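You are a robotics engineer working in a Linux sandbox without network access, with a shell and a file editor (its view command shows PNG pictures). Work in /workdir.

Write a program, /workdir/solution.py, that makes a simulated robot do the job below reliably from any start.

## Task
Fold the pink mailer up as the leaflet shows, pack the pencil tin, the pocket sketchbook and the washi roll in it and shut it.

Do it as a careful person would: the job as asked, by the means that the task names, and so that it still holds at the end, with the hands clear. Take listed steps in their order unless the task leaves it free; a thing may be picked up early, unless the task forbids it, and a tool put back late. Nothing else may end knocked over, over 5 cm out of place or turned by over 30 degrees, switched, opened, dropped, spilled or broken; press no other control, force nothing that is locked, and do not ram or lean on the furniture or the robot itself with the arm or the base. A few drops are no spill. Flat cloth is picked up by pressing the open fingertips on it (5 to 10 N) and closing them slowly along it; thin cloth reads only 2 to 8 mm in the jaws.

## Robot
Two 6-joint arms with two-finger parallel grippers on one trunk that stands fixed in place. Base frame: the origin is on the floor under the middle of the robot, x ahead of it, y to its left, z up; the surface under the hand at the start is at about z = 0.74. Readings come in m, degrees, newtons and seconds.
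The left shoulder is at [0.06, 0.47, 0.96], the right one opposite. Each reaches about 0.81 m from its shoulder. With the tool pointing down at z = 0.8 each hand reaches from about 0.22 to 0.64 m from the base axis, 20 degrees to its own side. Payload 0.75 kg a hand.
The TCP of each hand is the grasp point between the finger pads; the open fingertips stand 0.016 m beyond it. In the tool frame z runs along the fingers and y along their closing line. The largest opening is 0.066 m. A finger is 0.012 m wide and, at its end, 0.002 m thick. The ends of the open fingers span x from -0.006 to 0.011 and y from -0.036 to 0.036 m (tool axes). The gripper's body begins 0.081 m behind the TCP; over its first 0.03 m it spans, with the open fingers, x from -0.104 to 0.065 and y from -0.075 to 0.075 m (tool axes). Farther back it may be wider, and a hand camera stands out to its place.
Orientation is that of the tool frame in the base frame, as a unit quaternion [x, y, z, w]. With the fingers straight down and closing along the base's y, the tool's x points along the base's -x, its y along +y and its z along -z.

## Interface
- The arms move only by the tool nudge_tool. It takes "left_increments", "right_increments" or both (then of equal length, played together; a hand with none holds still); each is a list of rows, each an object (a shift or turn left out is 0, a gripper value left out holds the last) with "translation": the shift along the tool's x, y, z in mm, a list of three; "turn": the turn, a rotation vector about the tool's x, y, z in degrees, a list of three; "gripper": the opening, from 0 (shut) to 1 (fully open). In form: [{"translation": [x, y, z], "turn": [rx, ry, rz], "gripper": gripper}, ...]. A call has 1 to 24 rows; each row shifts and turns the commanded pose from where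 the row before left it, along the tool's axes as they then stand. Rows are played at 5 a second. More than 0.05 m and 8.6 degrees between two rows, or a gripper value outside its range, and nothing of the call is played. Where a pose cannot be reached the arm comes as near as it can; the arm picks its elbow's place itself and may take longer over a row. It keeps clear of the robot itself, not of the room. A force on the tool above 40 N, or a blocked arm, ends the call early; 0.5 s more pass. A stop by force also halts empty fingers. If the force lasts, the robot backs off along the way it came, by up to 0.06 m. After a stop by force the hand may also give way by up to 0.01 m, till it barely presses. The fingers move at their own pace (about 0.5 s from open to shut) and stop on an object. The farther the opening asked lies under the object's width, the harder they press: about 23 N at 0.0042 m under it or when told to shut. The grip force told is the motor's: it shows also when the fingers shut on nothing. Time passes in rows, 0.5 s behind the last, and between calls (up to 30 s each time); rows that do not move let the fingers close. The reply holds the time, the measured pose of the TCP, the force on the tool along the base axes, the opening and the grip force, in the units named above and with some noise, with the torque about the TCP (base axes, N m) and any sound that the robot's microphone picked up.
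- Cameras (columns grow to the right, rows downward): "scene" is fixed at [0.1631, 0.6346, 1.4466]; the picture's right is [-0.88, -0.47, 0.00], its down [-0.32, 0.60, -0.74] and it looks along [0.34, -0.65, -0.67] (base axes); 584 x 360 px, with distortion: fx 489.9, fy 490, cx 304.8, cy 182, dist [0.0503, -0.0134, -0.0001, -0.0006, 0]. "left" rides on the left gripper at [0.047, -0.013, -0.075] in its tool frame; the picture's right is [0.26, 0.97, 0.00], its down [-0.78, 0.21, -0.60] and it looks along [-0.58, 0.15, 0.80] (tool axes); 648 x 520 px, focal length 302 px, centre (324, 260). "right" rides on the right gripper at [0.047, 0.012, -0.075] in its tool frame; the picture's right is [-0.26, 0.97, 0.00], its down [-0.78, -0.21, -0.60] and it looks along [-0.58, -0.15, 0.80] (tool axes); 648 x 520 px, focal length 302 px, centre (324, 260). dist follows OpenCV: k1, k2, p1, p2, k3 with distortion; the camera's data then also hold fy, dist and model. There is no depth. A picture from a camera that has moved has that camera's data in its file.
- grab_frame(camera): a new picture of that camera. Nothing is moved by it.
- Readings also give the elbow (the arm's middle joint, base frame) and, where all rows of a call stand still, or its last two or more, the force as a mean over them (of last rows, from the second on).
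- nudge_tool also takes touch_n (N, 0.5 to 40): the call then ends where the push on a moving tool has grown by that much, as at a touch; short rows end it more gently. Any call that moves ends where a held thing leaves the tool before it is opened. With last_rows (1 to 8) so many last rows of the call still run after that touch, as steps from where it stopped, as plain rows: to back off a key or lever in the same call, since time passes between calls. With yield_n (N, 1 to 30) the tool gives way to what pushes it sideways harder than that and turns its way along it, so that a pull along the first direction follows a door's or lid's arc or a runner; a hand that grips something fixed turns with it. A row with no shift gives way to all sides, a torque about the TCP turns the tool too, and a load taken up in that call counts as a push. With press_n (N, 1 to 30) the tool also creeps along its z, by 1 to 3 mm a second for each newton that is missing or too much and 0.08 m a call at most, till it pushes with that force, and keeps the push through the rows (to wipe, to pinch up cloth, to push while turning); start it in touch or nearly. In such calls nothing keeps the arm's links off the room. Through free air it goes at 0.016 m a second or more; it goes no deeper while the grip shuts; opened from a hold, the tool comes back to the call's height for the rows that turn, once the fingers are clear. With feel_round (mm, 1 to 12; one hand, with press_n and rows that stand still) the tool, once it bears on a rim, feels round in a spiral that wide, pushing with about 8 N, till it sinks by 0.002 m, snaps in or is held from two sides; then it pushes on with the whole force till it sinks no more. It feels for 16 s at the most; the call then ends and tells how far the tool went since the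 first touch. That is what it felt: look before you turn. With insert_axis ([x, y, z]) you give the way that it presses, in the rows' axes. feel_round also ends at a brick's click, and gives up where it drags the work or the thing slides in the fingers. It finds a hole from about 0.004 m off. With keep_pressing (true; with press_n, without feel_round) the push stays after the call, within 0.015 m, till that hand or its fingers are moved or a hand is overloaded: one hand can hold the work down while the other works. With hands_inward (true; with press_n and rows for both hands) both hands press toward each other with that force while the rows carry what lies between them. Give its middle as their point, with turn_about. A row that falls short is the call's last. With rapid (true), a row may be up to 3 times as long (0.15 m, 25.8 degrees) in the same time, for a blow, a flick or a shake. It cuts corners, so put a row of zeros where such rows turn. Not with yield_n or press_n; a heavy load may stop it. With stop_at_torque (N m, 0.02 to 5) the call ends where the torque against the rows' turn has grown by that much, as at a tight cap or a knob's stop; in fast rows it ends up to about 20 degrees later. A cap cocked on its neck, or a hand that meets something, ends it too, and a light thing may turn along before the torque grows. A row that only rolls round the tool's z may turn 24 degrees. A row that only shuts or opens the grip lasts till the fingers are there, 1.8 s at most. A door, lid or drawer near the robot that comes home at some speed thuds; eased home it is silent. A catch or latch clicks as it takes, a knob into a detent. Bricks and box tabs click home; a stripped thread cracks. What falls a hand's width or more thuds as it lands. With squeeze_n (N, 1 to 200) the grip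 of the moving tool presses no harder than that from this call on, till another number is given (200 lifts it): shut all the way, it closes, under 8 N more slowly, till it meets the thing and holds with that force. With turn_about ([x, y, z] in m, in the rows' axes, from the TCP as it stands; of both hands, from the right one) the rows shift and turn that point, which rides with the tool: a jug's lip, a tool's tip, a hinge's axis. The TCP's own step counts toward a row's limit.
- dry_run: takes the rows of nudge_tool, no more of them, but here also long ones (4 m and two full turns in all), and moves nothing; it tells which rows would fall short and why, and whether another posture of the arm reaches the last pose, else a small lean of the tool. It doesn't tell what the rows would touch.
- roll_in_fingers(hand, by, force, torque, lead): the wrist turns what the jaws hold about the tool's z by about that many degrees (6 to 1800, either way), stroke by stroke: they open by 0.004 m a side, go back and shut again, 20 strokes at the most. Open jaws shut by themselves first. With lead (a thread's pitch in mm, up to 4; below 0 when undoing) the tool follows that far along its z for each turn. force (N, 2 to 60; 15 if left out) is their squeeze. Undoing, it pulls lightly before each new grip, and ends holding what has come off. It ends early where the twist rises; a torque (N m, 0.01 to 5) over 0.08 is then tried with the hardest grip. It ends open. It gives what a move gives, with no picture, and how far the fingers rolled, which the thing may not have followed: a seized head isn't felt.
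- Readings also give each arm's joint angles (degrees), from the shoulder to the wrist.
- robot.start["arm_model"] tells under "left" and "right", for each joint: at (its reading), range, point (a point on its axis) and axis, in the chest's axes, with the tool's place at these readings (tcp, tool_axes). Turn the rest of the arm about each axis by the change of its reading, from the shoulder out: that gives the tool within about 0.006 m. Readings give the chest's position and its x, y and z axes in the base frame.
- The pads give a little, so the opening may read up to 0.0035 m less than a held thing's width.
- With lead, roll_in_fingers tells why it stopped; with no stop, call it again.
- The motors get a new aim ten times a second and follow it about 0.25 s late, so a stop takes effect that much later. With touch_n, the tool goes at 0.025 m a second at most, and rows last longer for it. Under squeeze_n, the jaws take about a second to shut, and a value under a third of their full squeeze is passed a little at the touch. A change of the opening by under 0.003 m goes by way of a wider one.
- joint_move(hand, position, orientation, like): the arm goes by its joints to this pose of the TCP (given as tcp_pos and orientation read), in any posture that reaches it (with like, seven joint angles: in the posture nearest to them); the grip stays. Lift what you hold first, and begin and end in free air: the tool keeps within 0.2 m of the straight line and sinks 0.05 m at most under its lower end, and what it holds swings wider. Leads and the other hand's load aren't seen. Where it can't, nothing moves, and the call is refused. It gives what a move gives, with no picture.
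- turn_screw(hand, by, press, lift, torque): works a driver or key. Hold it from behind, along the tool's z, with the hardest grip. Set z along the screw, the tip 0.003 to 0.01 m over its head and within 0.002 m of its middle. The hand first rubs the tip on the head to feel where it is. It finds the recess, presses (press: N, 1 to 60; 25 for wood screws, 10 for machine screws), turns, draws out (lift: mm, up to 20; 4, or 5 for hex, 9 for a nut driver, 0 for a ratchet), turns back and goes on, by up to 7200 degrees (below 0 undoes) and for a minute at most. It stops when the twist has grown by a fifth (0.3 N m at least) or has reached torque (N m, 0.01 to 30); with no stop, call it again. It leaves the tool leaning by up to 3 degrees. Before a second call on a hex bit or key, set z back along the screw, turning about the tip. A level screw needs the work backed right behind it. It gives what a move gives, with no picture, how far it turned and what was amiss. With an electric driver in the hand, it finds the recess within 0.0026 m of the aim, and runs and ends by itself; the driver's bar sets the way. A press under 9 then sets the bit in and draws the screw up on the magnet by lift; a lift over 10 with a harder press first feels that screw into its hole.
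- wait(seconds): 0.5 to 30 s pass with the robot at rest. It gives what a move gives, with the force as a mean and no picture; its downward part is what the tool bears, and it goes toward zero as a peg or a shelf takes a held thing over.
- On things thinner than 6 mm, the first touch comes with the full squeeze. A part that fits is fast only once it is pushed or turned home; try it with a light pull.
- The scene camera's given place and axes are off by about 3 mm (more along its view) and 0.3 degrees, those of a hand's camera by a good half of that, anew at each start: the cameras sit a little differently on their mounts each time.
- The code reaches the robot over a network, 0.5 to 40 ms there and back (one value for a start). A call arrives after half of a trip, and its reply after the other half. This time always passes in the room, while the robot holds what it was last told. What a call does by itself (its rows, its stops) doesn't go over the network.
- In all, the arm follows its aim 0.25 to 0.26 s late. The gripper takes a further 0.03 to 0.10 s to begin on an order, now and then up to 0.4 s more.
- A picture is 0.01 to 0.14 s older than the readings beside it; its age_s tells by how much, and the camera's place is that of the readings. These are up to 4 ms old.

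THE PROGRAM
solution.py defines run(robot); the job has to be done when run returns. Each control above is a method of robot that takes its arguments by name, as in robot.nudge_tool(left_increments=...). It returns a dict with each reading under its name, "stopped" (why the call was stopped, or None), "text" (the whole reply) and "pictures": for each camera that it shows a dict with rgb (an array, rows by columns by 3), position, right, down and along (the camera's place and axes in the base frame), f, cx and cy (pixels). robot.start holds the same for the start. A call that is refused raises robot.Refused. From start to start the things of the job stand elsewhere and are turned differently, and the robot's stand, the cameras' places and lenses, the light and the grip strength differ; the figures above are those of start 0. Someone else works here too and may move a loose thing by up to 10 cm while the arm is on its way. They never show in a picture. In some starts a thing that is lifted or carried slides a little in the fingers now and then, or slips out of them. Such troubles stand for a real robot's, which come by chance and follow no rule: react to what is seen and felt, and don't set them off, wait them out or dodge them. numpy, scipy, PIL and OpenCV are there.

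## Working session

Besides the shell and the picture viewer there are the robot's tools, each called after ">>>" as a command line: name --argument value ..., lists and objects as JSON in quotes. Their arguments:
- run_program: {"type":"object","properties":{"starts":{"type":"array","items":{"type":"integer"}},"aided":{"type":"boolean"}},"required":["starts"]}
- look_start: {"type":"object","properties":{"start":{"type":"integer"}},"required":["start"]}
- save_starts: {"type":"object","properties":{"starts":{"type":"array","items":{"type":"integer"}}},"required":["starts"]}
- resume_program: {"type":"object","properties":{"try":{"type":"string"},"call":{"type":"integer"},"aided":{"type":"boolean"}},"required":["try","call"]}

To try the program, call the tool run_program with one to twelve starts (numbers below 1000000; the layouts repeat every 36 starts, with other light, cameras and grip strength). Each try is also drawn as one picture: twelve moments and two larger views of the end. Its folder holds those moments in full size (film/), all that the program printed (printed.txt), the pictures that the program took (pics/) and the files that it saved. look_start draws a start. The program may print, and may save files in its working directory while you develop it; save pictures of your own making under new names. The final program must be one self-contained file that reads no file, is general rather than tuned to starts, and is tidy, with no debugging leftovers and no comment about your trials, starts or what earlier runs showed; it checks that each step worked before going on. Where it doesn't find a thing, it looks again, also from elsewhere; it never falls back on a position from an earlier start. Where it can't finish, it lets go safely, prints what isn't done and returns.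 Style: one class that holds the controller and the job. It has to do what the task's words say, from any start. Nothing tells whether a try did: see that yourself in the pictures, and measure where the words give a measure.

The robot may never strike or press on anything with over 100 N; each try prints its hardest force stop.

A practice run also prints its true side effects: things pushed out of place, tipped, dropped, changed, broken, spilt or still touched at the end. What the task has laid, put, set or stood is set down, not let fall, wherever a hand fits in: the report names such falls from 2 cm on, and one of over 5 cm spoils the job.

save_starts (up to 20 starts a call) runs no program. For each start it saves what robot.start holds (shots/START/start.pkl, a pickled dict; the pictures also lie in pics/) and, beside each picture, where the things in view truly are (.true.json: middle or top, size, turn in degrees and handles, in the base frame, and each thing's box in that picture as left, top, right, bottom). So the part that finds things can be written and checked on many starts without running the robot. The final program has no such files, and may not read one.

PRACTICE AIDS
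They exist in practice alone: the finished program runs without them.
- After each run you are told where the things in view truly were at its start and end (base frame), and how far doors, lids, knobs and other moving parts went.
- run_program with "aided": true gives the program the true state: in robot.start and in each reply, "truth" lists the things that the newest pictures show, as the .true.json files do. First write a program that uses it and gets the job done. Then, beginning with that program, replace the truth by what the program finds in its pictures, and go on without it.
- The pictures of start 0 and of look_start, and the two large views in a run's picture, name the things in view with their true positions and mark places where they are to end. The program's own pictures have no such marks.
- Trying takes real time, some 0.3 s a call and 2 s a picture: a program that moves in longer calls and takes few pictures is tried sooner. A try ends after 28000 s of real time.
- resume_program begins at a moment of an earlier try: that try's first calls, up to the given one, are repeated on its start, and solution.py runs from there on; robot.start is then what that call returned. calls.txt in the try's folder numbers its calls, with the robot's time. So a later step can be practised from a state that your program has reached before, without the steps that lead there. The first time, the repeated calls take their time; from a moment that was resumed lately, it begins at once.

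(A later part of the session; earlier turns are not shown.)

```bash
cd /workdir && wc -l src/* dev/*.py && cat src/a_geom.py
```

```text
  331 src/a_geom.py
  267 src/b_motion.py
  184 src/c_job.py
   25 dev/box.py
   41 dev/coll.py
   23 dev/diag.py
   53 dev/fake.py
   92 dev/harness.py
   32 dev/kin.py
  295 dev/lib.py
   72 dev/model.py
   17 dev/montage.py
   11 dev/sheet.py
   12 dev/show.py
   28 dev/t1.py
   12 dev/t10.py
    8 dev/t11.py
   13 dev/t12.py
   44 dev/t2.py
   14 dev/t20.py
    4 dev/t21.py
   12 dev/t2b.py
   39 dev/t3.py
   24 dev/t4.py
   27 dev/t5.py
    8 dev/t6.py
   14 dev/t7.py
    9 dev/t8.py
   22 dev/t9.py
    6 dev/tr.py
   28 dev/util.py
 1767 total
"""Folds the roll-end mailer, packs it and shuts it. Lengths are in mm, angles in degrees, forces in N.

Box frame: origin under the middle of the base, x to the right side wall, y to the lid, z up.
"""
import functools
import itertools
import re
from collections import namedtuple

import cv2
import numpy as np
from scipy.spatial import ConvexHull
from scipy.spatial.transform import Rotation

inv, norm = np.linalg.inv, np.linalg.norm
X, Y, Z = np.eye(3)
Halt = RuntimeError

# ---------------------------------------------------------------- the robot

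HANDS = ('left', 'right')
OTHER = {'left': 'right', 'right': 'left'}
SIDE = {'left': -1, 'right': 1}
SHOULDER = {'left': np.array([60., 470, 960]), 'right': np.array([60., -470, 960])}
SENSE = {'left': np.array([-1., 1, 1, -1, 1, -1]), 'right': np.ones(6)}
UPPER_ARM, BEND, FOREARM, HAND = np.hypot(300, 60), np.arctan2(60, 300), 300., 199.7
LIMITS = np.array([[-170, -100, 36, -168, 14, -170], [170, 68, 172, 168, 102, 170]], float)
DEAD_BAND = np.array([.2, .82, .42, .2, .28, .25])
STIFFNESS = np.array([1150, 4600, 4000, 900, 1100, 200.])  # N mm a degree
TIP, OPEN = np.array([4., 0, 16]), 66.
TABLE, PLATFORM = 740., (170., 833.)


def unit(v):
    return np.asarray(v, float) / norm(v)


def spin(axis, angle):
    return cv2.Rodrigues(np.asarray(axis, float) * np.radians(angle))[0]


def rotvec(R):
    return Rotation.from_matrix(R).as_rotvec(degrees=True)


def frame(R=np.eye(3), p=0):
    T = np.eye(4)
    T[:3, :3], T[:3, 3] = R, p
    return T


def planar(x, y, yaw, z=TABLE):
    return frame(spin(Z, yaw), [x, y, z])


def heading(v):
    return np.degrees(np.arctan2(v[1], v[0]))


def wrap(angle, period=360):
    return (angle + period / 2) % period - period / 2


def apply(T, points):
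    """Points moved by a pose, or by each of a stack of poses."""
    return np.asarray(points, float) @ T[..., :3, :3].swapaxes(-1, -2) + (T[:3, 3] if T.ndim == 2 else T[:, None, :3, 3])


def between(A, B, t):
    return frame(A[:3, :3] @ spin(rotvec(A[:3, :3].T @ B[:3, :3]), t), A[:3, 3] + (B[:3, 3] - A[:3, 3]) * t)


def apart(A, B):
    """Distance and angle between two poses."""
    return norm(A[:3, 3] - B[:3, 3]), np.degrees(np.arccos(np.clip((np.sum(A[:3, :3] * B[:3, :3]) - 1) / 2, -1, 1)))


def pointing(azimuth, tilt):
    """The direction that is tilt off straight down, toward azimuth."""
    a, t = np.radians([azimuth, tilt])
    return np.array([np.sin(t) * np.cos(a), np.sin(t) * np.sin(a), -np.cos(t)])


def aim(along, closing):
    z = unit(along)
    y = unit(closing - z * np.dot(closing, z))
    return np.stack([np.cross(y, z), y, z], 1)


def basic(k, angle):
    R = np.eye(3)
    i, j = (k + 1) % 3, (k + 2) % 3
    R[i, i] = R[j, j] = np.cos(angle)
    R[j, i] = np.sin(angle)
    R[i, j] = -R[j, i]
    return R


def chain(hand, q):
    """Joint axes, a point on each, and the tool's pose."""
    a = np.radians(q) * SENSE[hand]
    turret = basic(2, a[0])
    elbow = SHOULDER[hand] + turret @ basic(1, a[1]) @ [60, 0, 300]
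    fore = turret @ basic(1, a[1] + a[2] - np.pi / 2)
    wrist = elbow + fore[:, 0] * FOREARM
    rolled = fore @ basic(0, a[3])
    last = rolled @ basic(1, a[4]) @ basic(0, a[5])
    axes = np.array([Z, turret[:, 1], turret[:, 1], fore[:, 0], rolled[:, 1], last[:, 0]]) * SENSE[hand][:, None]
    points = np.array([SHOULDER[hand], SHOULDER[hand], elbow, wrist, wrist, wrist])
    return axes, points, frame(last @ basic(1, np.pi / 2), wrist + last[:, 0] * HAND)


def forward(hand, q):
    return chain(hand, q)[2]


def inverse(hand, T):
    """Joint angles for a tool pose or a stack of them; out of reach the elbow comes out straight, beyond LIMITS."""
    x, y, z, p = T[..., :3, :].T
    w = (p.T - z.T * HAND - SHOULDER[hand]).T
    bend = np.arccos(np.clip(((w * w).sum(0) - UPPER_ARM ** 2 - FOREARM ** 2) / (2 * UPPER_ARM * FOREARM), -1, 1))
    a0, a2 = np.arctan2(w[1], w[0]), bend + BEND
    a1 = (np.arctan2(np.hypot(w[0], w[1]), w[2]) - BEND
          - np.arctan2(FOREARM * np.sin(bend), UPPER_ARM + FOREARM * np.cos(bend)))

    def along_forearm(v, pitch=a1 + a2):
        return (v[0] * np.cos(a0) + v[1] * np.sin(a0)) * np.sin(pitch) + v[2] * np.cos(pitch)

    wrist = (np.arctan2(z[1] * np.cos(a0) - z[0] * np.sin(a0), along_forearm(z, a1 + a2 + np.pi / 2)),
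             np.arccos(np.clip(along_forearm(z), -1, 1)), np.arctan2(along_forearm(y), -along_forearm(x)))
    return np.degrees([a0, a1, a2, *wrist]).T * SENSE[hand]


def tip_jacobian(hand, q):
    axes, points, T = chain(hand, q)
    return np.cross(axes, apply(T, TIP) - points).T


def corners(xs, ys, zs):
    return np.array(list(itertools.product(xs, ys, zs)), float)


@functools.lru_cache(None)
def gripper(gap):
    """The hand as convex parts, the two fingers first: for each its planes and points along its edges."""
    g = gap / 2
    shapes = [np.r_[corners((-1.5, 9.5), (s * g, s * (g + 2.5)), (16,)),
                    corners((-27, 29), (s * (g + 4), s * (g + 25)), (-45, -72))] for s in (1, -1)]
    shapes += [corners((-26, 28), (-75, 75), (-99, -73)), corners((-34, 34), (-32, 32), (-230, -80)),
               corners((-110, -35), (-24, 24), (-137, -95)), corners((30, 63), (-26, 26), (-97, -68))]
    parts = []
    for shape in shapes:
        planes = np.unique(ConvexHull(shape).equations.round(5), axis=0)
        lies = np.abs(shape @ planes[:, :3].T + planes[:, 3]) < .01
        edges = [np.linspace(shape[i], shape[j], int(norm(shape[i] - shape[j]) / 16) + 2)
                 for i, j in itertools.combinations(range(len(shape)), 2) if (lies[i] & lies[j]).sum() >= 2]
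        parts.append((planes, np.unique(np.concatenate(edges).round(2), axis=0)))
    return parts


FINGERS, BODY = slice(2), slice(2, None)


def hand_points(T, gap, parts=slice(None)):
    return apply(T, np.concatenate([points for _, points in gripper(round(gap))[parts]]))


def hand_distance(T, gap, cloud, parts=slice(None)):
    """For a pose or each of a stack, how far the points of a cloud stay from the hand; below 0 inside it."""
    if T.ndim == 2:
        return hand_distance(T[None], gap, cloud, parts)[0]
    if not len(T):
        return np.zeros(0)
    if len(T) > 64:
        return np.concatenate([hand_distance(T[i:i + 64], gap, cloud, parts) for i in range(0, len(T), 64)])
    back, least = inv(T), np.full(len(T), 40.)
    for planes, points in gripper(round(gap))[parts]:
        span = apply(T, points[::3]).reshape(-1, 3)
        near = cloud[((cloud > span.min(0) - 55) & (cloud < span.max(0) + 55)).all(1)]
        heights = (planes @ back).astype(np.float32) @ np.c_[near, np.ones(len(near))].T.astype(np.float32)
        least = np.minimum(least, heights.max(1).min(1, initial=40))
    return least


def thinned(cloud, cell):
    return cloud[np.unique((cloud / cell).round() @ [1e6, 1e3, 1], return_index=True)[1]]


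# ---------------------------------------------------------------- the mailer

Panel = namedtuple('Panel', 'parent hinge out outline')
CARD = 3.
KEEPS = .6  # the share of a fold that the card keeps once it has been held for a while


def blank():
    """The panels of the flat blank: parent, a point of the crease, the way out from it, and the outline."""
    def both(half):
        return half + [(-x, y) for x, y in half[::-1]]

    def placed(outline, sx, sy=1):
        return [(x * sx, y * sy) for x, y in outline]

    ear = [(80, 54.5), (123, 54.5), (127.1, 58), (127.1, 96.3), (102.7, 110.7), (80, 112.4)]
    wing = [(72, 116), (84, 119.3), (97.3, 126.6), (112.4, 140.7), (125.8, 159), (125.8, 188.3), (72, 207.7)]
    panels = {'base': (None, (0, 0), Y, both([(83.2, -51.5), (83.2, 51.5)])),
              'front wall': ('base', (0, -51.5), -Y, both([(80, -51.5), (80, -114.3)])),
              'back wall': ('base', (0, 51.5), Y, both([(80, 51.5), (80, 114.6)])),
              'lid': ('back wall', (0, 114.6), Y, both([(72, 114.6), (72, 214.4)])),
              'tuck flap': ('lid', (0, 214.4), Y, both([(67.3, 214.4), (67.3, 252), (64.4, 261), (57.7, 267.3), (49, 270.5)]))}
    for side, s in SIDE.items():
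        for name, parent, x, outline in (
                ('front ear', 'front wall', 80, placed(ear, s, -1)),
                ('back ear', 'back wall', 80, placed(ear, s)),
                ('lid wing', 'lid', 72, placed(wing, s)),
                ('outer wall', 'base', 83.2, placed([(83.2, -53), (146.4, -53), (146.4, 53), (83.2, 53)], s)),
                ('wall top', f'{side} outer wall', 146.4, placed([(146.4, -48.5), (153.1, -48.7), (153.1, 48.7), (146.4, 48.5)], s)),
                ('inner wall', f'{side} wall top', 153.1, placed([(153.1, -48.7), (214, -45.9), (214, 45.9), (153.1, 48.7)], s))):
            panels[f'{side} {name}'] = (parent, (x * s, 0), X * s, outline)
    return {name: Panel(parent, np.array([*hinge, CARD / 2]), out, np.array(outline, float))
            for name, (parent, hinge, out, outline) in panels.items()}


PANELS = blank()
CREASES = list(PANELS)[1:]


def by_fold(function):
    """Remembers what a function gave for the latest crease angles."""
    cached = functools.lru_cache(400)(lambda angles, *more: function(dict(zip(CREASES, angles)), *more))
    return lambda fold, *more: cached(tuple(fold[name] for name in CREASES), *more)


@by_fold
def panel_poses(fold):
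    """For each panel the map from the flat blank into the box frame."""
    poses = {'base': np.eye(4)}
    for name in CREASES:
        panel = PANELS[name]
        R = spin((panel.out[1], -panel.out[0], 0), fold[name])
        poses[name] = poses[panel.parent] @ frame(R, panel.hinge - R @ panel.hinge)
    return poses


@functools.lru_cache(None)
def panel_points(name):
    outline = PANELS[name].outline
    rim = [np.linspace(a, b, int(norm(a - b) / 5) + 2)[:-1] for a, b in zip(outline, np.roll(outline, -1, 0))]
    grid = corners(*[np.arange(lo, hi, 11) for lo, hi in zip(outline.min(0), outline.max(0))], [1])
    points = np.concatenate(rim + [grid[(grid @ ConvexHull(outline).equations.T).max(1) < -3, :2]])
    return np.c_[points, np.full(len(points), CARD / 2)]


@by_fold
def card_points(fold, without=()):
    """Points of the panels that stand clear of the table."""
    poses = panel_poses(fold)
    points = np.concatenate([apply(poses[name], panel_points(name)) for name in CREASES if name not in without])
    return points[points[:, 2] > 5]


def widened(cloud, by):
    """A cloud with a margin, which may differ from point to point."""
    return np.concatenate([cloud + step * by for step in np.r_[np.eye(3), -np.eye(3)]])


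@by_fold
def card_shell(fold):
    """The panels with a margin that grows with the height, as the doubt about their place does."""
    points = card_points(fold)
    return thinned(np.r_[points, widened(points, np.clip(points[:, 2:] / 5 - 10, 0, 14))], 7)


Way = namedtuple('Way', 'pose gap force fold')


def way(tip, R, gap=0., finger=0, force=(0, 0, 0), fold=None):
    """A waypoint in the box frame, by the tip of one finger (1, -1) or the point between the tips (0)."""
    return Way(frame(R, tip - R @ (TIP + Y * finger * gap / 2)), gap, np.array(force, float), fold or {})


def shifted(w, by):
    return w._replace(pose=frame(p=by) @ w.pose, force=np.zeros(3))


def drawn_back(w, far):
    return shifted(w, unit(Z - w.pose[:3, 2]) * far)


TURNS = np.array([frame(aim(pointing(azimuth, tilt), spin(Z, azimuth + roll) @ X))
                  for tilt, azimuth, roll in itertools.product(range(10, 65, 9), range(0, 360, 12), range(0, 360, 30))])

SKIN = np.concatenate([np.linspace((x0, y * 2.5, 16), (x1, y * 29, -45), 30) for x0, x1 in ((-1.5, -27), (9.5, 29)) for y in (1, -1)])


def against(name, T, point, spread):
    """The poses in which shut fingers touch the outer face of a panel that lies at T, or its edge, near a point of it."""
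    local = frame(T[:3, :3].T) @ TURNS
    local = local[local[:, 2, 2] > -.05]
    local[:, :3, 3] = [*point, 0] - local[:, :3, :3] @ TIP
    skin, sides = apply(local, SKIN), ConvexHull(PANELS[name].outline).equations
    height = np.where((skin[..., :2] @ sides[:, :2].T + sides[:, 2]).max(2) < 0, skin[..., 2], -np.inf)
    local[:, 2, 3] -= height.max(1)
    return T @ local[norm(skin[np.arange(len(skin)), height.argmax(1), :2] - point, axis=1) < spread]


def sole(R, gap=0.):
    """How far the lowest corner of a fingertip (of both, if shut) lies under the tip's middle."""
    return 5 * abs(R[2, 0]) + (0 if gap else 2.5 * abs(R[2, 1]))


@functools.lru_cache(None)
def patch(name, x, y):
    """Dense points of a panel's outer face round one of its points."""
    outline = PANELS[name].outline
    rim = [np.linspace(a, b, int(norm(a - b) / 1.5) + 2) for a, b in zip(outline, np.roll(outline, -1, 0))]
    grid = corners(*[np.arange(-21, 22, 1.5) + c for c in (x, y)], [1])
    points = np.concatenate(rim + [grid[(grid @ ConvexHull(outline).equations.T).max(1) < 0, :2]])
    return np.c_[points, np.zeros(len(points))]


def touching(w, cloud, away, finger=0):
    """The waypoint moved along away till its finger (0: both) just touches the cloud."""
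    local, along = (cloud - w.pose[:3, 3]) @ w.pose[:3, :3], away @ w.pose[:3, :3]
    shifts = []
    for planes, _ in gripper(round(w.gap))[{1: slice(1), -1: slice(1, 2), 0: FINGERS}[finger]]:
        rate = planes[:, :3] @ along + 1e-9
        t = (local @ planes[:, :3].T + planes[:, 3]) / rate
        enter, leave = t[:, rate > 0].max(1), t[:, rate < 0].min(1)
        shifts += list(leave[enter <= leave])
    return w._replace(pose=frame(p=away * max(shifts, default=0)) @ w.pose)
```

```bash
cd /workdir && cat src/b_motion.py
```

```text
class Packer:
    """Controller and job."""

    def __init__(self, robot):
        self.robot, self.now = robot, robot.start
        self.offsets = {h: np.zeros(6) for h in HANDS}
        self.mount = {h: np.eye(4) for h in HANDS}
        self.bias = {h: np.array([0, .17, -.07, 0, 0, 0]) for h in HANDS}
        self.box = np.eye(4)
        self.fold = dict.fromkeys(CREASES, 0.)
        self.rear, self.things = np.inf, np.zeros((0, 3))
        self.holding = self.carrying = None
        self.commanded, self.goal, self.force, self.going, self.gap = {}, {}, {}, {}, {}
        self.take_readings()

    # ------------------------------------------------------------ moving

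    def joints(self, hand):
        return np.delete(np.array(self.now[f'{hand}_joint angles'], float), 2)

    def reading(self, hand):
        return frame(Rotation.from_quat(self.now[f'{hand}_orientation']).as_matrix(), np.array(self.now[f'{hand}_tcp_pos']) * 1000)

    def correction(self, hand, q, offsets):
        return forward(hand, q + offsets) @ inv(forward(hand, q))

    def pose(self, hand):
        """Where the tool truly is."""
        return self.correction(hand, self.joints(hand), self.offsets[hand]) @ self.reading(hand)

    def opening(self, hand):
        return max(0., self.now[f'{hand}_finger_gap'] * 1000)

    def here(self, hand):
        return Way(inv(self.box) @ self.goal[hand], self.gap[hand], self.box[:3, :3].T @ self.force[hand], {})

    def miss(self, hand):
        """From the fingertips' goal to where they are, in the box frame."""
        return self.box[:3, :3].T @ (apply(self.pose(hand), TIP) - apply(self.goal[hand], TIP))

    def take_readings(self, hands=HANDS):
        for hand in hands:
            self.commanded[hand], self.goal[hand] = self.reading(hand), self.pose(hand)
            self.force[hand], self.going[hand] = np.zeros(3), np.zeros(6)
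            self.gap.setdefault(hand, OPEN)

    def command(self, hand, T, force):
        """The pose to ask for so that the soft joints bring the tool to T, pushing with that force."""
        q = inverse(hand, T)
        self.going[hand] = np.clip(self.going[hand] + (q - inverse(hand, self.goal[hand])) / .12, -1, 1)
        self.goal[hand], self.force[hand] = T, force
        return forward(hand, q - self.offsets[hand] - self.bias[hand] + DEAD_BAND * self.going[hand]
                       + tip_jacobian(hand, q).T @ force / STIFFNESS)

    def rows(self, hand, ways, speed):
        """The rows that lead through waypoints, each with the number of the waypoint that it leads to."""
        rows = []
        for number, w in enumerate(ways):
            A, B, gap = self.goal[hand], self.box @ w.pose, self.gap[hand]
            start, end = self.force[hand], self.box[:3, :3] @ w.force
            far, turn = apart(A, B)
            swing = np.abs(inverse(hand, B) - inverse(hand, A)).max()
            n = int(np.ceil(max(far / speed * 5, turn / 7, swing / 10, .01)))
            for t in np.arange(1, n + 1) / n:
                last, asked = self.commanded[hand], self.command(hand, between(A, B, t), start + (end - start) * t)
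                cuts = int(max(np.array(apart(last, asked)) / [49, 8.5])) + 1
                step = inv(last) @ between(last, asked, 1 / cuts)
                for _ in range(cuts):
                    shift = self.commanded[hand][:3, :3].T @ (asked[:3, 3] - last[:3, 3]) / cuts
                    self.commanded[hand] = self.commanded[hand] @ frame(step[:3, :3], shift)
                    wanted = gap + (w.gap - gap) * t
                    if abs(wanted - self.gap[hand]) > 3.1 or t == 1 and w.gap in (0, OPEN):
                        self.gap[hand] = wanted
                    rows.append(({'translation': shift.tolist(), 'turn': rotvec(step[:3, :3]).tolist(),
                                  'gripper': float(np.clip(self.gap[hand] / OPEN, 0, 1))}, number))
        return rows

    def move(self, paths, speed=120., rest=0, **options):
        """Plays waypoints, for one hand or both."""
        rows = {hand: self.rows(hand, ways, speed) for hand, ways in paths.items()}
        count = max(map(len, rows.values())) + rest
        for first in range(0, count, 24):
            part = {f'{hand}_increments': [own[i][0] if i < len(own) else {} for i in range(first, min(count, first + 24))]
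                    for hand, own in rows.items()}
            self.now = self.robot.nudge_tool(**part, **options)
            if self.now['stopped']:
                self.take_readings(paths)
                row = re.search(r'row (\d+).*left the tool', self.now['stopped'])
                if self.carrying or not row:
                    raise Halt(self.now['stopped'])
                left = {hand: paths[hand][own[min(first + int(row[1]), len(own)) - 1][1]:] for hand, own in rows.items()}
                return self.move(left, speed, rest, **options)

    def wait(self, seconds):
        self.now = self.robot.wait(seconds=seconds)

    def settle(self, hand, within=1.2, tries=3, weights=(1, 1, 1)):
        """Takes out the error that the friction of the first three joints leaves."""
        for _ in range(tries):
            miss = self.miss(hand) * weights
            if norm(miss) < within:
                return
            J = tip_jacobian(hand, inverse(hand, self.goal[hand]))[:, :3]
            errors = np.linalg.solve(J, self.box[:3, :3] @ -miss)
            for j in np.flatnonzero(norm(J, axis=0) * np.abs(errors) > .5):
                slack = 1 - self.going[hand][j] * np.sign(errors[j])
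                self.going[hand][j] += np.sign(errors[j]) * min(slack, 1.5)
                if slack < .6:
                    self.bias[hand][j] = np.clip(self.bias[hand][j] - .9 * np.degrees(errors[j]), -1.5, 1.5)
            self.move({hand: [self.here(hand)]})

    # ------------------------------------------------------------ planning

    def reach(self, hand, poses, gap):
        """How far each of a stack of poses keeps from the joints' limits, the robot's platform, the leaflet and the table."""
        q = inverse(hand, self.box @ poses)
        room = np.minimum(q - LIMITS[0], LIMITS[1] - q).min(1)
        able = room > -25
        x, _, z = apply(self.box @ poses[able], thinned(hand_points(np.eye(4), gap), 12)).T
        room[able] = np.min([room[able], np.maximum(x - PLATFORM[0], z - PLATFORM[1]).min(0) - 14,
                             np.maximum(self.rear + .3 * (z - TABLE) - x, z - TABLE - 275).min(0),
                             hand_points(poses[able], gap, BODY)[..., 2].min(1) - 8], 0)
        return room

    def arm_points(self, hand, w):
        """Points of the hand and of its forearm, with a margin."""
        elbow, wrist = apply(inv(self.box), chain(hand, inverse(hand, self.box @ w.pose))[1][2:4])
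        return np.r_[hand_points(w.pose, w.gap), widened(np.linspace(wrist, elbow, 12), 38)]

    def obstacles(self):
        return np.r_[card_shell(self.fold), apply(inv(self.box), self.things)]

    def clearance(self, hand, ways, touched=(), floor=-np.inf):
        """The least room along a stroke; the fingers may meet the panels that they work on."""
        ways = [w for w, last in zip(ways, [None] + ways) if not last or apart(w.pose, last.pose)[0] > 2]
        poses, gap = np.array([w.pose for w in ways]), max(w.gap for w in ways)
        room = self.reach(hand, poses, gap).min()
        if room <= floor or np.abs(np.diff(inverse(hand, self.box @ poses), axis=0)).max(initial=0) > 100:
            return -np.inf
        room = min(room, hand_distance(self.box @ poses, gap, self.things).min())
        for w in ways[::-1]:
            if room > floor:
                fold = {**self.fold, **w.fold}
                room = min(room, hand_distance(w.pose, w.gap, card_points(fold), BODY) - 5,
                           hand_distance(w.pose, w.gap, card_points(fold, tuple(touched)), FINGERS) + 2)
        return room

    def ranked(self, hand, strokes, touched=(), enough=10.):
        """Strokes with their room, the roomiest first; among those with enough, the earlier one."""
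        rated, floor = [], -8.
        for stroke in strokes:
            room = min(enough, self.clearance(hand, stroke, touched, floor))
            if room > floor:
                rated.append((room, stroke))
                floor = max(floor, room - 6)
        return sorted(rated, key=lambda pair: -pair[0])

    def holds(self, hand, spots, by=0):
        """Poses for pressing on the card with shut fingers, the liked ones first, and the room that each has by itself."""
        turns = [aim(pointing(90 + 90 * SIDE[hand] + turn, tilt), spin(Z, roll) @ X) for tilt, turn, roll in itertools.product(
            (24, 32, 16, 40, 8, 48), (0, 15, -15, 30, -30, 50, -50, 75, -75), range(0, 360, 30))]
        poses = np.array([way(np.array([*spot, CARD + sole(R)]), R).pose for spot in spots for R in turns])
        room = np.full(len(poses), 10.)
        for moved in poses, poses @ frame(p=-70 * Z), frame(p=by) @ poses:
            room[room > -8] = np.minimum(room[room > -8], self.reach(hand, moved[room > -8], 0))
        return poses[room > -8], room[room > -8]

    def best_hold(self, poses, room, cloud, enough=10.):
        """The first of these poses with enough room from the cloud, else the roomiest."""
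        room = np.minimum(room, enough)
        for cell in 40, 16:
            room[room > -8] = np.minimum(room[room > -8], hand_distance(poses[room > -8], 0, thinned(cloud, cell)))
        best, fine = (-8., None), thinned(cloud, 5)
        for i in np.argsort(-room, kind='stable'):
            if room[i] <= best[0]:
                break
            w = Way(poses[i], 0., np.zeros(3), {})
            approach = np.array([drawn_back(w, far).pose for far in (15, 30, 45, 60, 75)])
            free = min(room[i], hand_distance(w.pose, 0, fine), hand_distance(approach, 0, card_shell(self.fold)).min())
            best = max(best, (free, w), key=lambda pair: pair[0])
        return best

    def route(self, hand, name, contacts, others):
        """The roomiest smooth run of poses in which shut fingertips stand on a panel, one for each (point, spread, fold)."""
        runs, costs, last = np.zeros((1, 0, 4, 4)), np.zeros(1), None
        for i, (point, spread, fold) in enumerate(contacts):
            fold = {**self.fold, **fold}
            T = panel_poses(fold)[name]
            poses = against(name, T, point, spread)
            room = self.reach(hand, poses, 0)
            if i < len(contacts) * .6:
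                room = np.minimum(room, self.reach(hand, frame(p=-8 * (i == 0) * T[:3, 2]) @ poses @ frame(p=-35 * Z), 0) + 2)
            for cloud, parts, margin in ((others, BODY, 0), (card_points(fold), BODY, 5), (card_points(fold, (name,)), FINGERS, -2)):
                poses, room = poses[room > -6], room[room > -6]
                room = np.minimum(room, hand_distance(poses, 0, cloud, parts) - margin)
            if not len(poses):
                raise Halt(f'the {name} is out of reach')
            q = inverse(hand, self.box @ poses)
            steps = costs + (((q[:, None] - (q[:, None] if last is None else last)) / [10, 10, 10, 25, 15, 25]) ** 2).sum(2)
            runs = np.concatenate([runs[steps.argmin(1)], poses[:, None]], 1)
            costs, last = steps.min(1) + 8 * np.exp(-room / 4) - 2 * poses[:, :3, 2] @ T[:3, 2], q
        return runs[costs.argmin()]

    def plan(self, hand, strokes, spots, touched=()):
        """The best pair of a stroke for one hand and a hold for the other."""
        best, holds = (-8., None, None), self.holds(OTHER[hand], spots)
        for room, stroke in self.ranked(hand, strokes, touched, 5.)[:12]:
            if room <= best[0] + 1:
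                break
            swept = thinned(np.concatenate([self.arm_points(hand, w) for w in stroke]), 12)
            cloud = np.concatenate([widened(swept, 8), self.obstacles()] + [card_points({**self.fold, **w.fold}) for w in stroke])
            free, hold = self.best_hold(*holds, cloud, room)
            if free > best[0]:
                best = free, stroke, hold
        if best[1] is None:
            raise Halt('no room for the hands')
        self.say('plan', hand, round(best[0], 1), 'hold', apply(best[2].pose, TIP), best[2].pose[:3, 2] * 100)
        return best[1:]

    def parked(self, hand):
        return Way(inv(self.box) @ frame(aim(-Z, Y), [330, -330 * SIDE[hand], 1020]), self.gap[hand], np.zeros(3), {})

    def travel(self, hand, to):
        """Goes by the joints to a waypoint in free air, round the card and the other hand."""
        def leg(a, b):
            qa, qb = inverse(hand, self.box @ a.pose), inverse(hand, self.box @ b.pose)
            n = int(max(np.abs(qb - qa).max() / 9.5, *(np.array(apart(a.pose, b.pose)) / [32, 6.6]))) + 1
            return [Way(inv(self.box) @ forward(hand, qa + (qb - qa) * t), a.gap + (b.gap - a.gap) * t, np.zeros(3), {})
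                    for t in np.arange(1, n + 1) / n]

        def room(path):
            poses, gap = np.array([w.pose for w in path]), max(w.gap for w in path)
            return min(self.reach(hand, poses, gap).min() + 12, hand_distance(poses, gap, cloud).min(), hand_points(poses, gap)[..., 2].min() - 10)

        start = self.here(hand)
        cloud = np.r_[self.obstacles(), self.arm_points(OTHER[hand], self.here(OTHER[hand]))]
        outward = unit(self.box[:3, :3].T @ (SHOULDER[hand] - self.box[:3, 3]) * [1, 1, 0])
        lifts = [[]] + [[Z * up + outward * out] for up, out in ((60, 10), (120, 40), (60, 90), (170, 90))]
        needed = min(14, room([start, to]) - 1)
        best = -np.inf, None
        for via, a, b in sorted(itertools.product(([], [self.parked(hand)]), lifts, lifts),
                                key=lambda r: 250 * len(r[0]) + sum(map(norm, r[1] + r[2]))):
            stops = [start] + [shifted(start, s) for s in a] + via + [shifted(to, s) for s in b] + [to]
            path = sum(map(leg, stops[:-1], stops[1:]), [])
            best = max(best, (room(path), path), key=lambda pair: pair[0])
            if best[0] >= needed:
                break
        self.say('travel', hand, round(best[0]), round(needed), len(best[1]))
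        self.move({hand: best[1]}, 200, rest=1)

    # ------------------------------------------------------------ holding the card down

    def hold(self, hand, w, force=14.):
        self.travel(hand, drawn_back(w, 75))
        self.move({hand: [drawn_back(w, 10)]})
        self.settle(hand, 2.5, 2, (1, 1, 0))
        self.move({hand: [w, w._replace(force=-Z * force)]}, 30)
        self.holding = hand

    def let_go(self):
        if self.holding:
            hand, self.holding = self.holding, None
            self.goal[hand] = self.pose(hand)
            w = self.here(hand)
            self.move({hand: [shifted(w, Z * 2), shifted(w, Z * 10)]}, 30)
            self.move({hand: [drawn_back(w, 75)]})
```

```bash
cd /workdir && cat src/c_job.py; cat dev/harness.py; cat solution.py; cat o
```

```text
    # ------------------------------------------------------------ folding

    def placed(self, name, point, fold):
        """A point of a panel's outer face, and the pose of that panel."""
        T = panel_poses({**self.fold, **fold})[name]
        return apply(T, [*point, 0]), T

    def work(self, hand, stroke, hold, force):
        """Holds the card down with the other hand and goes to the start of a stroke."""
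        self.let_go()
        self.make_way(OTHER[hand], hold)
        self.hold(OTHER[hand], hold, force)
        self.travel(hand, stroke[0])
        self.move({hand: stroke[1:2]})
        self.settle(hand, 2, 2)

    def make_way(self, hand, w):
        """Parks the other hand if it is in the way of this waypoint."""
        other = OTHER[hand]
        if hand_distance(self.here(other).pose, self.gap[other], self.arm_points(hand, w)) < 39:
            self.travel(other, self.parked(other))

    def nip(self, grips, path, force):
        """Presses one fingertip on a flat panel and squeezes its edge with the other, then carries that grip along a path."""
        self.let_go()

        def stroke(lean, grip, finger):
            name, edge = grip
            out = PANELS[name].out
            R = spin(out, lean) @ aim(pointing(heading(-out), 2.2), out * finger)
            foot = np.array([*edge, CARD + sole(R, OPEN)]) - out * (OPEN - 4)
            down, shut = way(foot, R, OPEN, -finger, -20 * Z), way(foot, R, OPEN - 4, -finger, -20 * Z)
            eased = way(foot, spin(np.cross(out, Z), .8) @ R, OPEN - 4, -finger, -20 * Z)
            carried = [eased._replace(pose=T @ eased.pose, fold={name: a}) for T, a in path(foot, np.cross(out, Z))]
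            return [shifted(down, Z * 45), shifted(down, Z * 6), shifted(down, 0), down, shut, eased, *carried, shifted(carried[-1], Z * 60)]

        strokes = list(itertools.starmap(stroke, itertools.product((0, 10, -10, 20, -20, 30, -30, 40, -40), grips, (1, -1))))
        options = [(*rated, hand) for hand in HANDS for rated in self.ranked(hand, strokes, [n for n, _ in grips])[:1]]
        if not options:
            raise Halt(f'the {grips[0][0]} is out of reach')
        room, ways, hand = max(options, key=lambda option: option[0] - np.degrees(np.arccos(-option[1][0].pose[2, 2])) / 8)
        self.say('nip', hand, room, ways[0].pose[:3, 2] * 100)
        for w in ways[3:-1:2]:
            self.make_way(hand, w)
        self.travel(hand, ways[0])
        self.move({hand: ways[1:2]})
        self.settle(hand, 1.2, 3, (1, 1, 0))
        self.move({hand: ways[2:4]}, 30, rest=1)
        self.move({hand: [ways[4]._replace(gap=40)]}, rest=5, squeeze_n=force)
        self.move({hand: [ways[5]._replace(gap=40)]})
        self.say('closed', self.opening(hand), self.miss(hand))
        self.move({hand: [w._replace(gap=40) for w in ways[6:-1]]}, 50)
        self.say('carried', self.opening(hand), self.miss(hand), self.peek(hand))
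        held = self.opening(hand) > 50
        self.move({hand: [ways[-2]._replace(gap=OPEN), shifted(ways[-2], 0)._replace(gap=OPEN)]}, rest=2, squeeze_n=200)
        self.move({hand: [ways[-1]._replace(gap=OPEN)]})
        return held

    def start(self, name, edges, top):
        """Turns a flat panel up till it keeps a little of the fold."""
        def path(foot, axis):
            return [(frame(spin(axis, a), foot - spin(axis, a) @ foot), a) for a in [1.5, 3, *top * np.array([.25, .5, .75, 1, .8, .55])]]

        return self.nip([(name, edge) for edge in edges], path, 12)

    def turn(self, to):
        """Slides the flat blank by an ear toward a pose."""
        moved = inv(self.box) @ to
        path = [(between(np.eye(4), moved, t), 0) for t in np.linspace(0, 1, 7)[1:]]
        if self.nip([(f'{side} {end} ear', (127.1 * s, y)) for side, s in SIDE.items() for end, y in (('back', 77), ('front', -77))],
                    lambda foot, axis: path, 16):
            self.box = to

    def lift(self, hand, crease, name, edges, top, spots, push, force=14.):
        """Gets a finger under the raised edge of a panel, folds the crease to the angle top and lets it set."""
        out = PANELS[crease].out
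        axis, start = np.cross(out, Z), self.fold[crease]
        leans = np.array((0, 12, 24, 34)) * -SIDE[hand] * -out[1] if out[1] else (0, 12, -12, 24, -24)

        def stroke(first, last, edge, lean, finger):
            def under(a, load=1):
                point, T = self.placed(name, edge, {crease: a})
                slant, gap = np.interp(a, (25, 110), (first, last)), np.interp(a, (55, 95), (OPEN, 30))
                R = spin(out, lean) @ aim(pointing(heading(-out), slant), out * finger)
                steep = spin(axis, max(a, 85 - slant))
                depth = min(11 + sole(R, OPEN), point[2] - 2.5 - sole(R, OPEN)) if a < 77 else 11 + sole(R, OPEN)
                inward = -out * np.interp(a, (20, 60), (push, 0))
                w = way(point - steep @ out * depth, R, gap, finger, (T[:3, 2] * push + inward) * load, {crease: a})
                return touching(w, apply(T, patch(name, *edge)), -steep[:, 2], finger)

            ways = [shifted(under(start), out * 8 + Z * 45), shifted(under(start), out * 8)]
            ways += [under(a) for a in np.linspace(start, top, int((top - start) / 12) + 2)]
            ways += [under(a, 0) for a in np.linspace(top, max(start, top * KEEPS - 10), 5)[1:]]
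            return ways + [shifted(ways[-1], out * 8 + Z * 45)]

        strokes = itertools.starmap(stroke, itertools.product((22, 8), (8, 20, 32), edges, leans, (1, -1)))
        self.press_through(hand, *self.plan(hand, strokes, spots, [name]), force, 5)

    def press_through(self, hand, ways, hold, force, back):
        self.say('tool', ways[0].pose[:3, 2] * 100)
        self.work(hand, ways, hold, force)
        self.move({hand: ways[2:-back]}, 70)
        self.wait(10)
        self.say('pressed', self.miss(hand), self.miss(self.holding), self.peek(hand))
        self.move({hand: ways[-back:]}, 80)
        self.fold.update({name: max(self.fold[name], a * KEEPS - 7) for name, a in ways[-back - 1].fold.items()})
        self.let_go()

    def push(self, hand, crease, name, contact, top, spots, load, force=20.):
        """Folds a crease that is already raised to the angle top, with shut fingertips on the outer face of a panel."""
        start = self.fold[crease]
        angles = np.linspace(start, top, int((top - start) / 18) + 2)
        contacts = [contact(a) for a in angles]
        places = [self.placed(name, point, fold) for point, _, fold in contacts]
        arm = np.concatenate([where - np.outer(np.arange(90, 220, 20), pointing(90 + 90 * SIDE[hand], 35)) for where, _ in places])
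        cloud = np.concatenate([widened(arm, 70), self.obstacles()] + [card_points({**self.fold, **fold}) for *_, fold in contacts])
        room, hold = self.best_hold(*self.holds(OTHER[hand], spots), cloud, 6)
        if hold is None:
            raise Halt('no room to hold the mailer')
        self.say('hold', round(room), apply(hold.pose, TIP), hold.pose[:3, 2] * 100)
        others = np.r_[thinned(widened(self.arm_points(OTHER[hand], hold), 8), 12), apply(inv(self.box), self.things)]
        ways = [Way(pose, 0., T[:3, 2] * load, fold)
                for pose, (_, T), (*_, fold) in zip(self.route(hand, name, contacts, others), places, contacts)]
        near = shifted(ways[0], -unit(ways[0].force) * 8)
        back = [shifted(w, 0) for w in ways[max(0, np.searchsorted(angles, top * KEEPS - 4) - 1):-1][::-1]]
        stroke = [shifted(near, -near.pose[:3, 2] * 35), near, *ways, *back, shifted(back[-1], -back[-1].pose[:3, 2] * 35)]
        self.press_through(hand, stroke, hold, force, len(back) + 1)

    def swing(self, hand, end, top):
        """Pushes an ear round its upright crease, low down so that its wall does not give way."""
        name, s = f'{hand} {end} ear', SIDE[hand]
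        y = np.sign(PANELS[name].outline[0, 1])

        def contact(a):
            late = np.interp(a, (45, 85), (0, 1))
            return (s * (115 - 5 * late), y * (63 + 13 * late)), 16 + 12 * late, {name: a}

        self.push(hand, name, name, contact, top, [(-10 * s, 0), (-25 * s, 0), (-45 * s, 0)], 2.3, 22)

    def roll_over(self, hand):
        """Rolls a raised side wall over its ears: one finger takes the inner wall round, the other backs the outer wall."""
        s, (outer, top, inner) = SIDE[hand], names = SIDE[hand], [f'{hand} {part}' for part in ('outer wall', 'wall top', 'inner wall')]
        ears = {f'{hand} {end} ear': 90. for end in ('front', 'back')}
        first = np.array([self.fold[name] for name in names])
        folds = [*np.linspace(first, (90, first[1] + 8, first[2] + 8), 4), *np.linspace((90, first[1] + 8, first[2] + 8), (90, 90, 90), 10)[1:]]

        def stroke(tilt, y, finger):
            def at(angles):
                fold = {**dict(zip(names, angles)), **(ears if angles[0] > 80 else {})}
                lean = np.interp(angles.sum(), (60, 100, 180, 240, 270), (46, 36, 20, 8, 0))
                R = spin(X, tilt) @ aim(pointing(90 + 90 * s, lean), -s * finger * X)
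                point, T = self.placed(inner, (200 * s, y), fold)
                gap = np.clip((85.5 - s * point[0]) / np.cos(np.radians(lean)), 10, OPEN)
                w = way(point, R, gap, finger, T[:3, 2] * 3 * (angles.sum() < 200), fold)
                return touching(w, apply(T, patch(inner, 200 * s, y)), -T[:3, 2], finger)

            ways = list(map(at, folds))
            near, loose = shifted(ways[0], s * 10 * X), ways[-1]._replace(gap=30)
            return [drawn_back(near, 40), near, *ways, loose, shifted(loose, spin(X, tilt) @ Z * 75)]

        strokes = itertools.starmap(stroke, itertools.product((8, 16, 0, 24, -8), (-4, -16), (1, -1)))
        ways, hold = self.plan(hand, strokes, [(-25 * s, 0), (-45 * s, 0)], [*names, *ears])
        self.work(hand, ways, hold, 14)
        self.move({hand: ways[2:-2]}, 50)
        self.home(hand, ways[-3]._replace(gap=0))
        self.move({hand: ways[-2:-1]}, rest=2)
        self.move({hand: ways[-1:]})
        self.let_go()

    def slide(self, hand, by):
        """Slides the mailer over the table with a fingertip on its base."""
        self.let_go()
        by = self.box[:3, :3].T @ [*by, 0]
        room, w = self.best_hold(*self.holds(hand, [(0, 0), (35 * SIDE[hand], -10)], by), self.obstacles())
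        if w is None:
            raise Halt('no room to slide the mailer')
        self.make_way(hand, w)
        self.make_way(hand, shifted(w, by))
        self.hold(hand, w, 10)
        self.move({hand: [shifted(w, by * t)._replace(force=-10 * Z + 3.5 * unit(by)) for t in (.05, 1)]}, 50)
        self.say('slid', self.miss(hand))
        moved = frame(p=(by + self.miss(hand)) * [1, 1, 0])
        self.box = self.box @ moved
        self.let_go()
import sys, pickle, traceback, time, os
sys.path.insert(0, '/workdir/dev')
PARTS = sorted(f for f in os.listdir('/workdir/src') if f.endswith('.py'))
SOURCE = '\n'.join(open('/workdir/src/' + f).read() for f in PARTS)
open('/tmp/joined.py', 'w').write(SOURCE)
exec(compile(SOURCE, '/tmp/joined.py', 'exec'))
np.set_printoptions(precision=1, suppress=True, linewidth=200)
def ab(k): return ''.join(w[0] for w in k.split()).upper()
def mm(T): T = T.copy(); T[:3, 3] *= 1000; return T

class Counting:
    def __init__(s, robot, dev): s.r, s.dev, s.start, s.Refused = robot, dev, robot.start, getattr(robot, 'Refused', Exception)
    def __getattr__(s, k):
        def call(**a):
            o = getattr(s.r, k)(**a); d = s.dev; d.n += 1
            for l in o.get('text', '').split('\n'):
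                if k != 'grab_frame' and (':' not in l[:22] and 'joints allow' not in l or 'sound' in l or 'heard' in l): d.say('NOTE', l[:160])
            if o.get('stopped'): d.say('STOP', o['stopped'])
            if k != 'grab_frame':
                for h in HANDS:
                    if norm(o[h + '_force']) > 28: d.say('force', h, np.array(o[h + '_force']))
            if k == 'grab_frame':
                d.truth = {t['name'].replace('pink mailer ', ''): t for t in o.get('truth', [])}
                d.log.append(dict(n=d.n, cam=a['camera'], pic=o['pictures'][a['camera']], truth=d.truth,
                                  now={k: v for k, v in d.now.items() if k not in ('pictures', 'truth', 'text')},
                                  state=pickle.loads(pickle.dumps(d.state()))))
            return o
        return call

class Dev(Packer):
    def __init__(s, robot, resume=None):
        s.n, s.log, s.f, s.t0 = 0, [], open('out.txt', 'w', buffering=1), time.time()
        super().__init__(Counting(robot, s))
        if resume:
            st = pickle.load(open(f'/workdir/runs/{resume[0]}/state{resume[1]}.pkl', 'rb'))
            if 'dq' in st:
                s.offsets, s.box, s.n, s.bias, s.going = st['dq'], mm(st['M']), st['n'], st['bias'], st['dirn']
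                s.mount = {h: mm(T) for h, T in st['mount'].items()}
                s.commanded = {h: mm(T) for h, T in st['cmd'].items()}; s.goal = {h: mm(T) for h, T in st['goal'].items()}
                s.gap = {h: g * OPEN for h, g in st['grip'].items()}
                s.truebox = planar(366, -65, -102); s.O = s.box @ inv(s.truebox)
            else: s.__dict__.update(st)
    def state(s): return {k: v for k, v in s.__dict__.items() if k not in ('robot', 'now', 'log', 'f', 't0', 'truth')}
    def say(s, *a): print(s.n, *[round(float(x), 1) if isinstance(x, float) else x for x in a], file=s.f)
    def mark(s, name=''):
        pickle.dump(s.state(), open(f'state{s.n}.pkl', 'wb')); s.say('MARK', name, f'{time.time() - s.t0:.0f}s')
    def true_state(s, cams, fold, box):
        truth = {}
        for c in cams:
            s.robot.grab_frame(camera=c); truth.update(s.truth)
        fold = {**fold, **{k: t['now'] for k, t in truth.items() if k in CREASES}}
        A, B = [], []
        for k, t in truth.items():
            if k in CREASES and PANELS[k].parent == 'base':
                A.append(PANELS[k].hinge[:2]); B.append(np.array(t['pivot'][:2]) * 1000)
        m = truth.get('pink mailer')
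        if m:
            yaw = m['yaw']
            A.append([0, 0]); B.append(np.array(m['centre'][:2]) * 1000)
            A, B = np.array(A), np.array(B); a, b = A - A.mean(0), B - B.mean(0)
            if len(A) > 3: yaw += np.clip(wrap(np.degrees(np.arctan2((a[:, 0] * b[:, 1] - a[:, 1] * b[:, 0]).sum(), (a * b).sum())) - yaw), -.5, .5)
            box = planar(*(B.mean(0) - spin(Z, yaw)[:2, :2] @ A.mean(0)), yaw)
        return fold, box, m
    def peek(s, *cams):
        fold, box, m = s.true_state(cams or ['scene'], s.fold, s.truebox)
        D = inv(s.truebox) @ box
        return ' '.join(f'{ab(k)}={v:.0f}' for k, v in fold.items() if abs(v - s.fold[k]) > 1.4) + f' | {D[0, 3]:.0f} {D[1, 3]:.0f} {heading(D[:, 0]):.1f} t{m and m["tilt"]}'
    def look(s):
        s.fold, s.truebox, m = s.true_state(['scene', 'left', 'right'], s.fold, s.truebox)
        s.box = s.O @ s.truebox
        s.say('LOOK', ' '.join(f'{ab(k)}={v:.0f}' for k, v in s.fold.items() if abs(v) > 1.4), s.box[:2, 3], heading(s.box[:, 0]), m and m['tilt'])

def dev(resume=None, cls=None):
    def deco(f):
        def run(robot):
            d = (cls or Dev)(robot, resume)
            try: f(d)
            except Exception: d.say('\n'.join(l[:150] for l in traceback.format_exc().split('\n') if '^^' not in l)[-700:])
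            d.mark('end'); pickle.dump(d.log, open('log.pkl', 'wb'))
        return run
    return deco

class Stepwise(Dev):
    """peeks at every waypoint of a stroke"""
    def press_through(s, hand, ways, hold, force, back):
        s.work(hand, ways, hold, force)
        for w in ways[2:-back]:
            s.move({hand: [w]}, 70)
            s.say({ab(k): round(v) for k, v in w.fold.items()}, apply(w.pose, TIP).round(), (w.pose[:3, 2] * 100).round(), 'miss', s.miss(hand), s.miss(s.holding), s.peek(hand, OTHER[hand]))
        s.wait(10)
        s.move({hand: ways[-back:]}, 80)
        s.let_go()
import sys; sys.path.insert(0,'/workdir/dev')
from harness import *
class D(Dev):
    def home(s,hand,w):
        def tell(t): s.say(t,s.opening(hand),s.now[hand+'_grasp_force'],s.miss(hand),np.array(s.now[hand+'_force']),s.peek(hand))
        s.move({hand:[w]},rest=4); tell('pinch'); s.mark()
        s.wait(8); tell('wait')
        for sq,f,d in ((8,14,6),(13,22,8),(200,26,10)):
            s.move({hand:[shifted(w,Z*8)._replace(gap=16)]},30,rest=2,squeeze_n=sq)
            s.move({hand:[shifted(w,Z*8)]},30,rest=6); tell('regrip')
            s.move({hand:[w._replace(force=-Z*f)]},15,rest=3); tell(f'drag {sq} {f}')
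def job(s):
    s.fold['right outer wall']=50.
    s.roll_over('right'); s.look(); s.mark()
run=dev(('049_start29',308),D)(job)
#!/bin/bash
grep -v -e '^[0-9]* view' $(ls -d /workdir/runs/* | tail -1)/out.txt | sed 's/array//g; s/np.float64//g; s/  */ /g'
```

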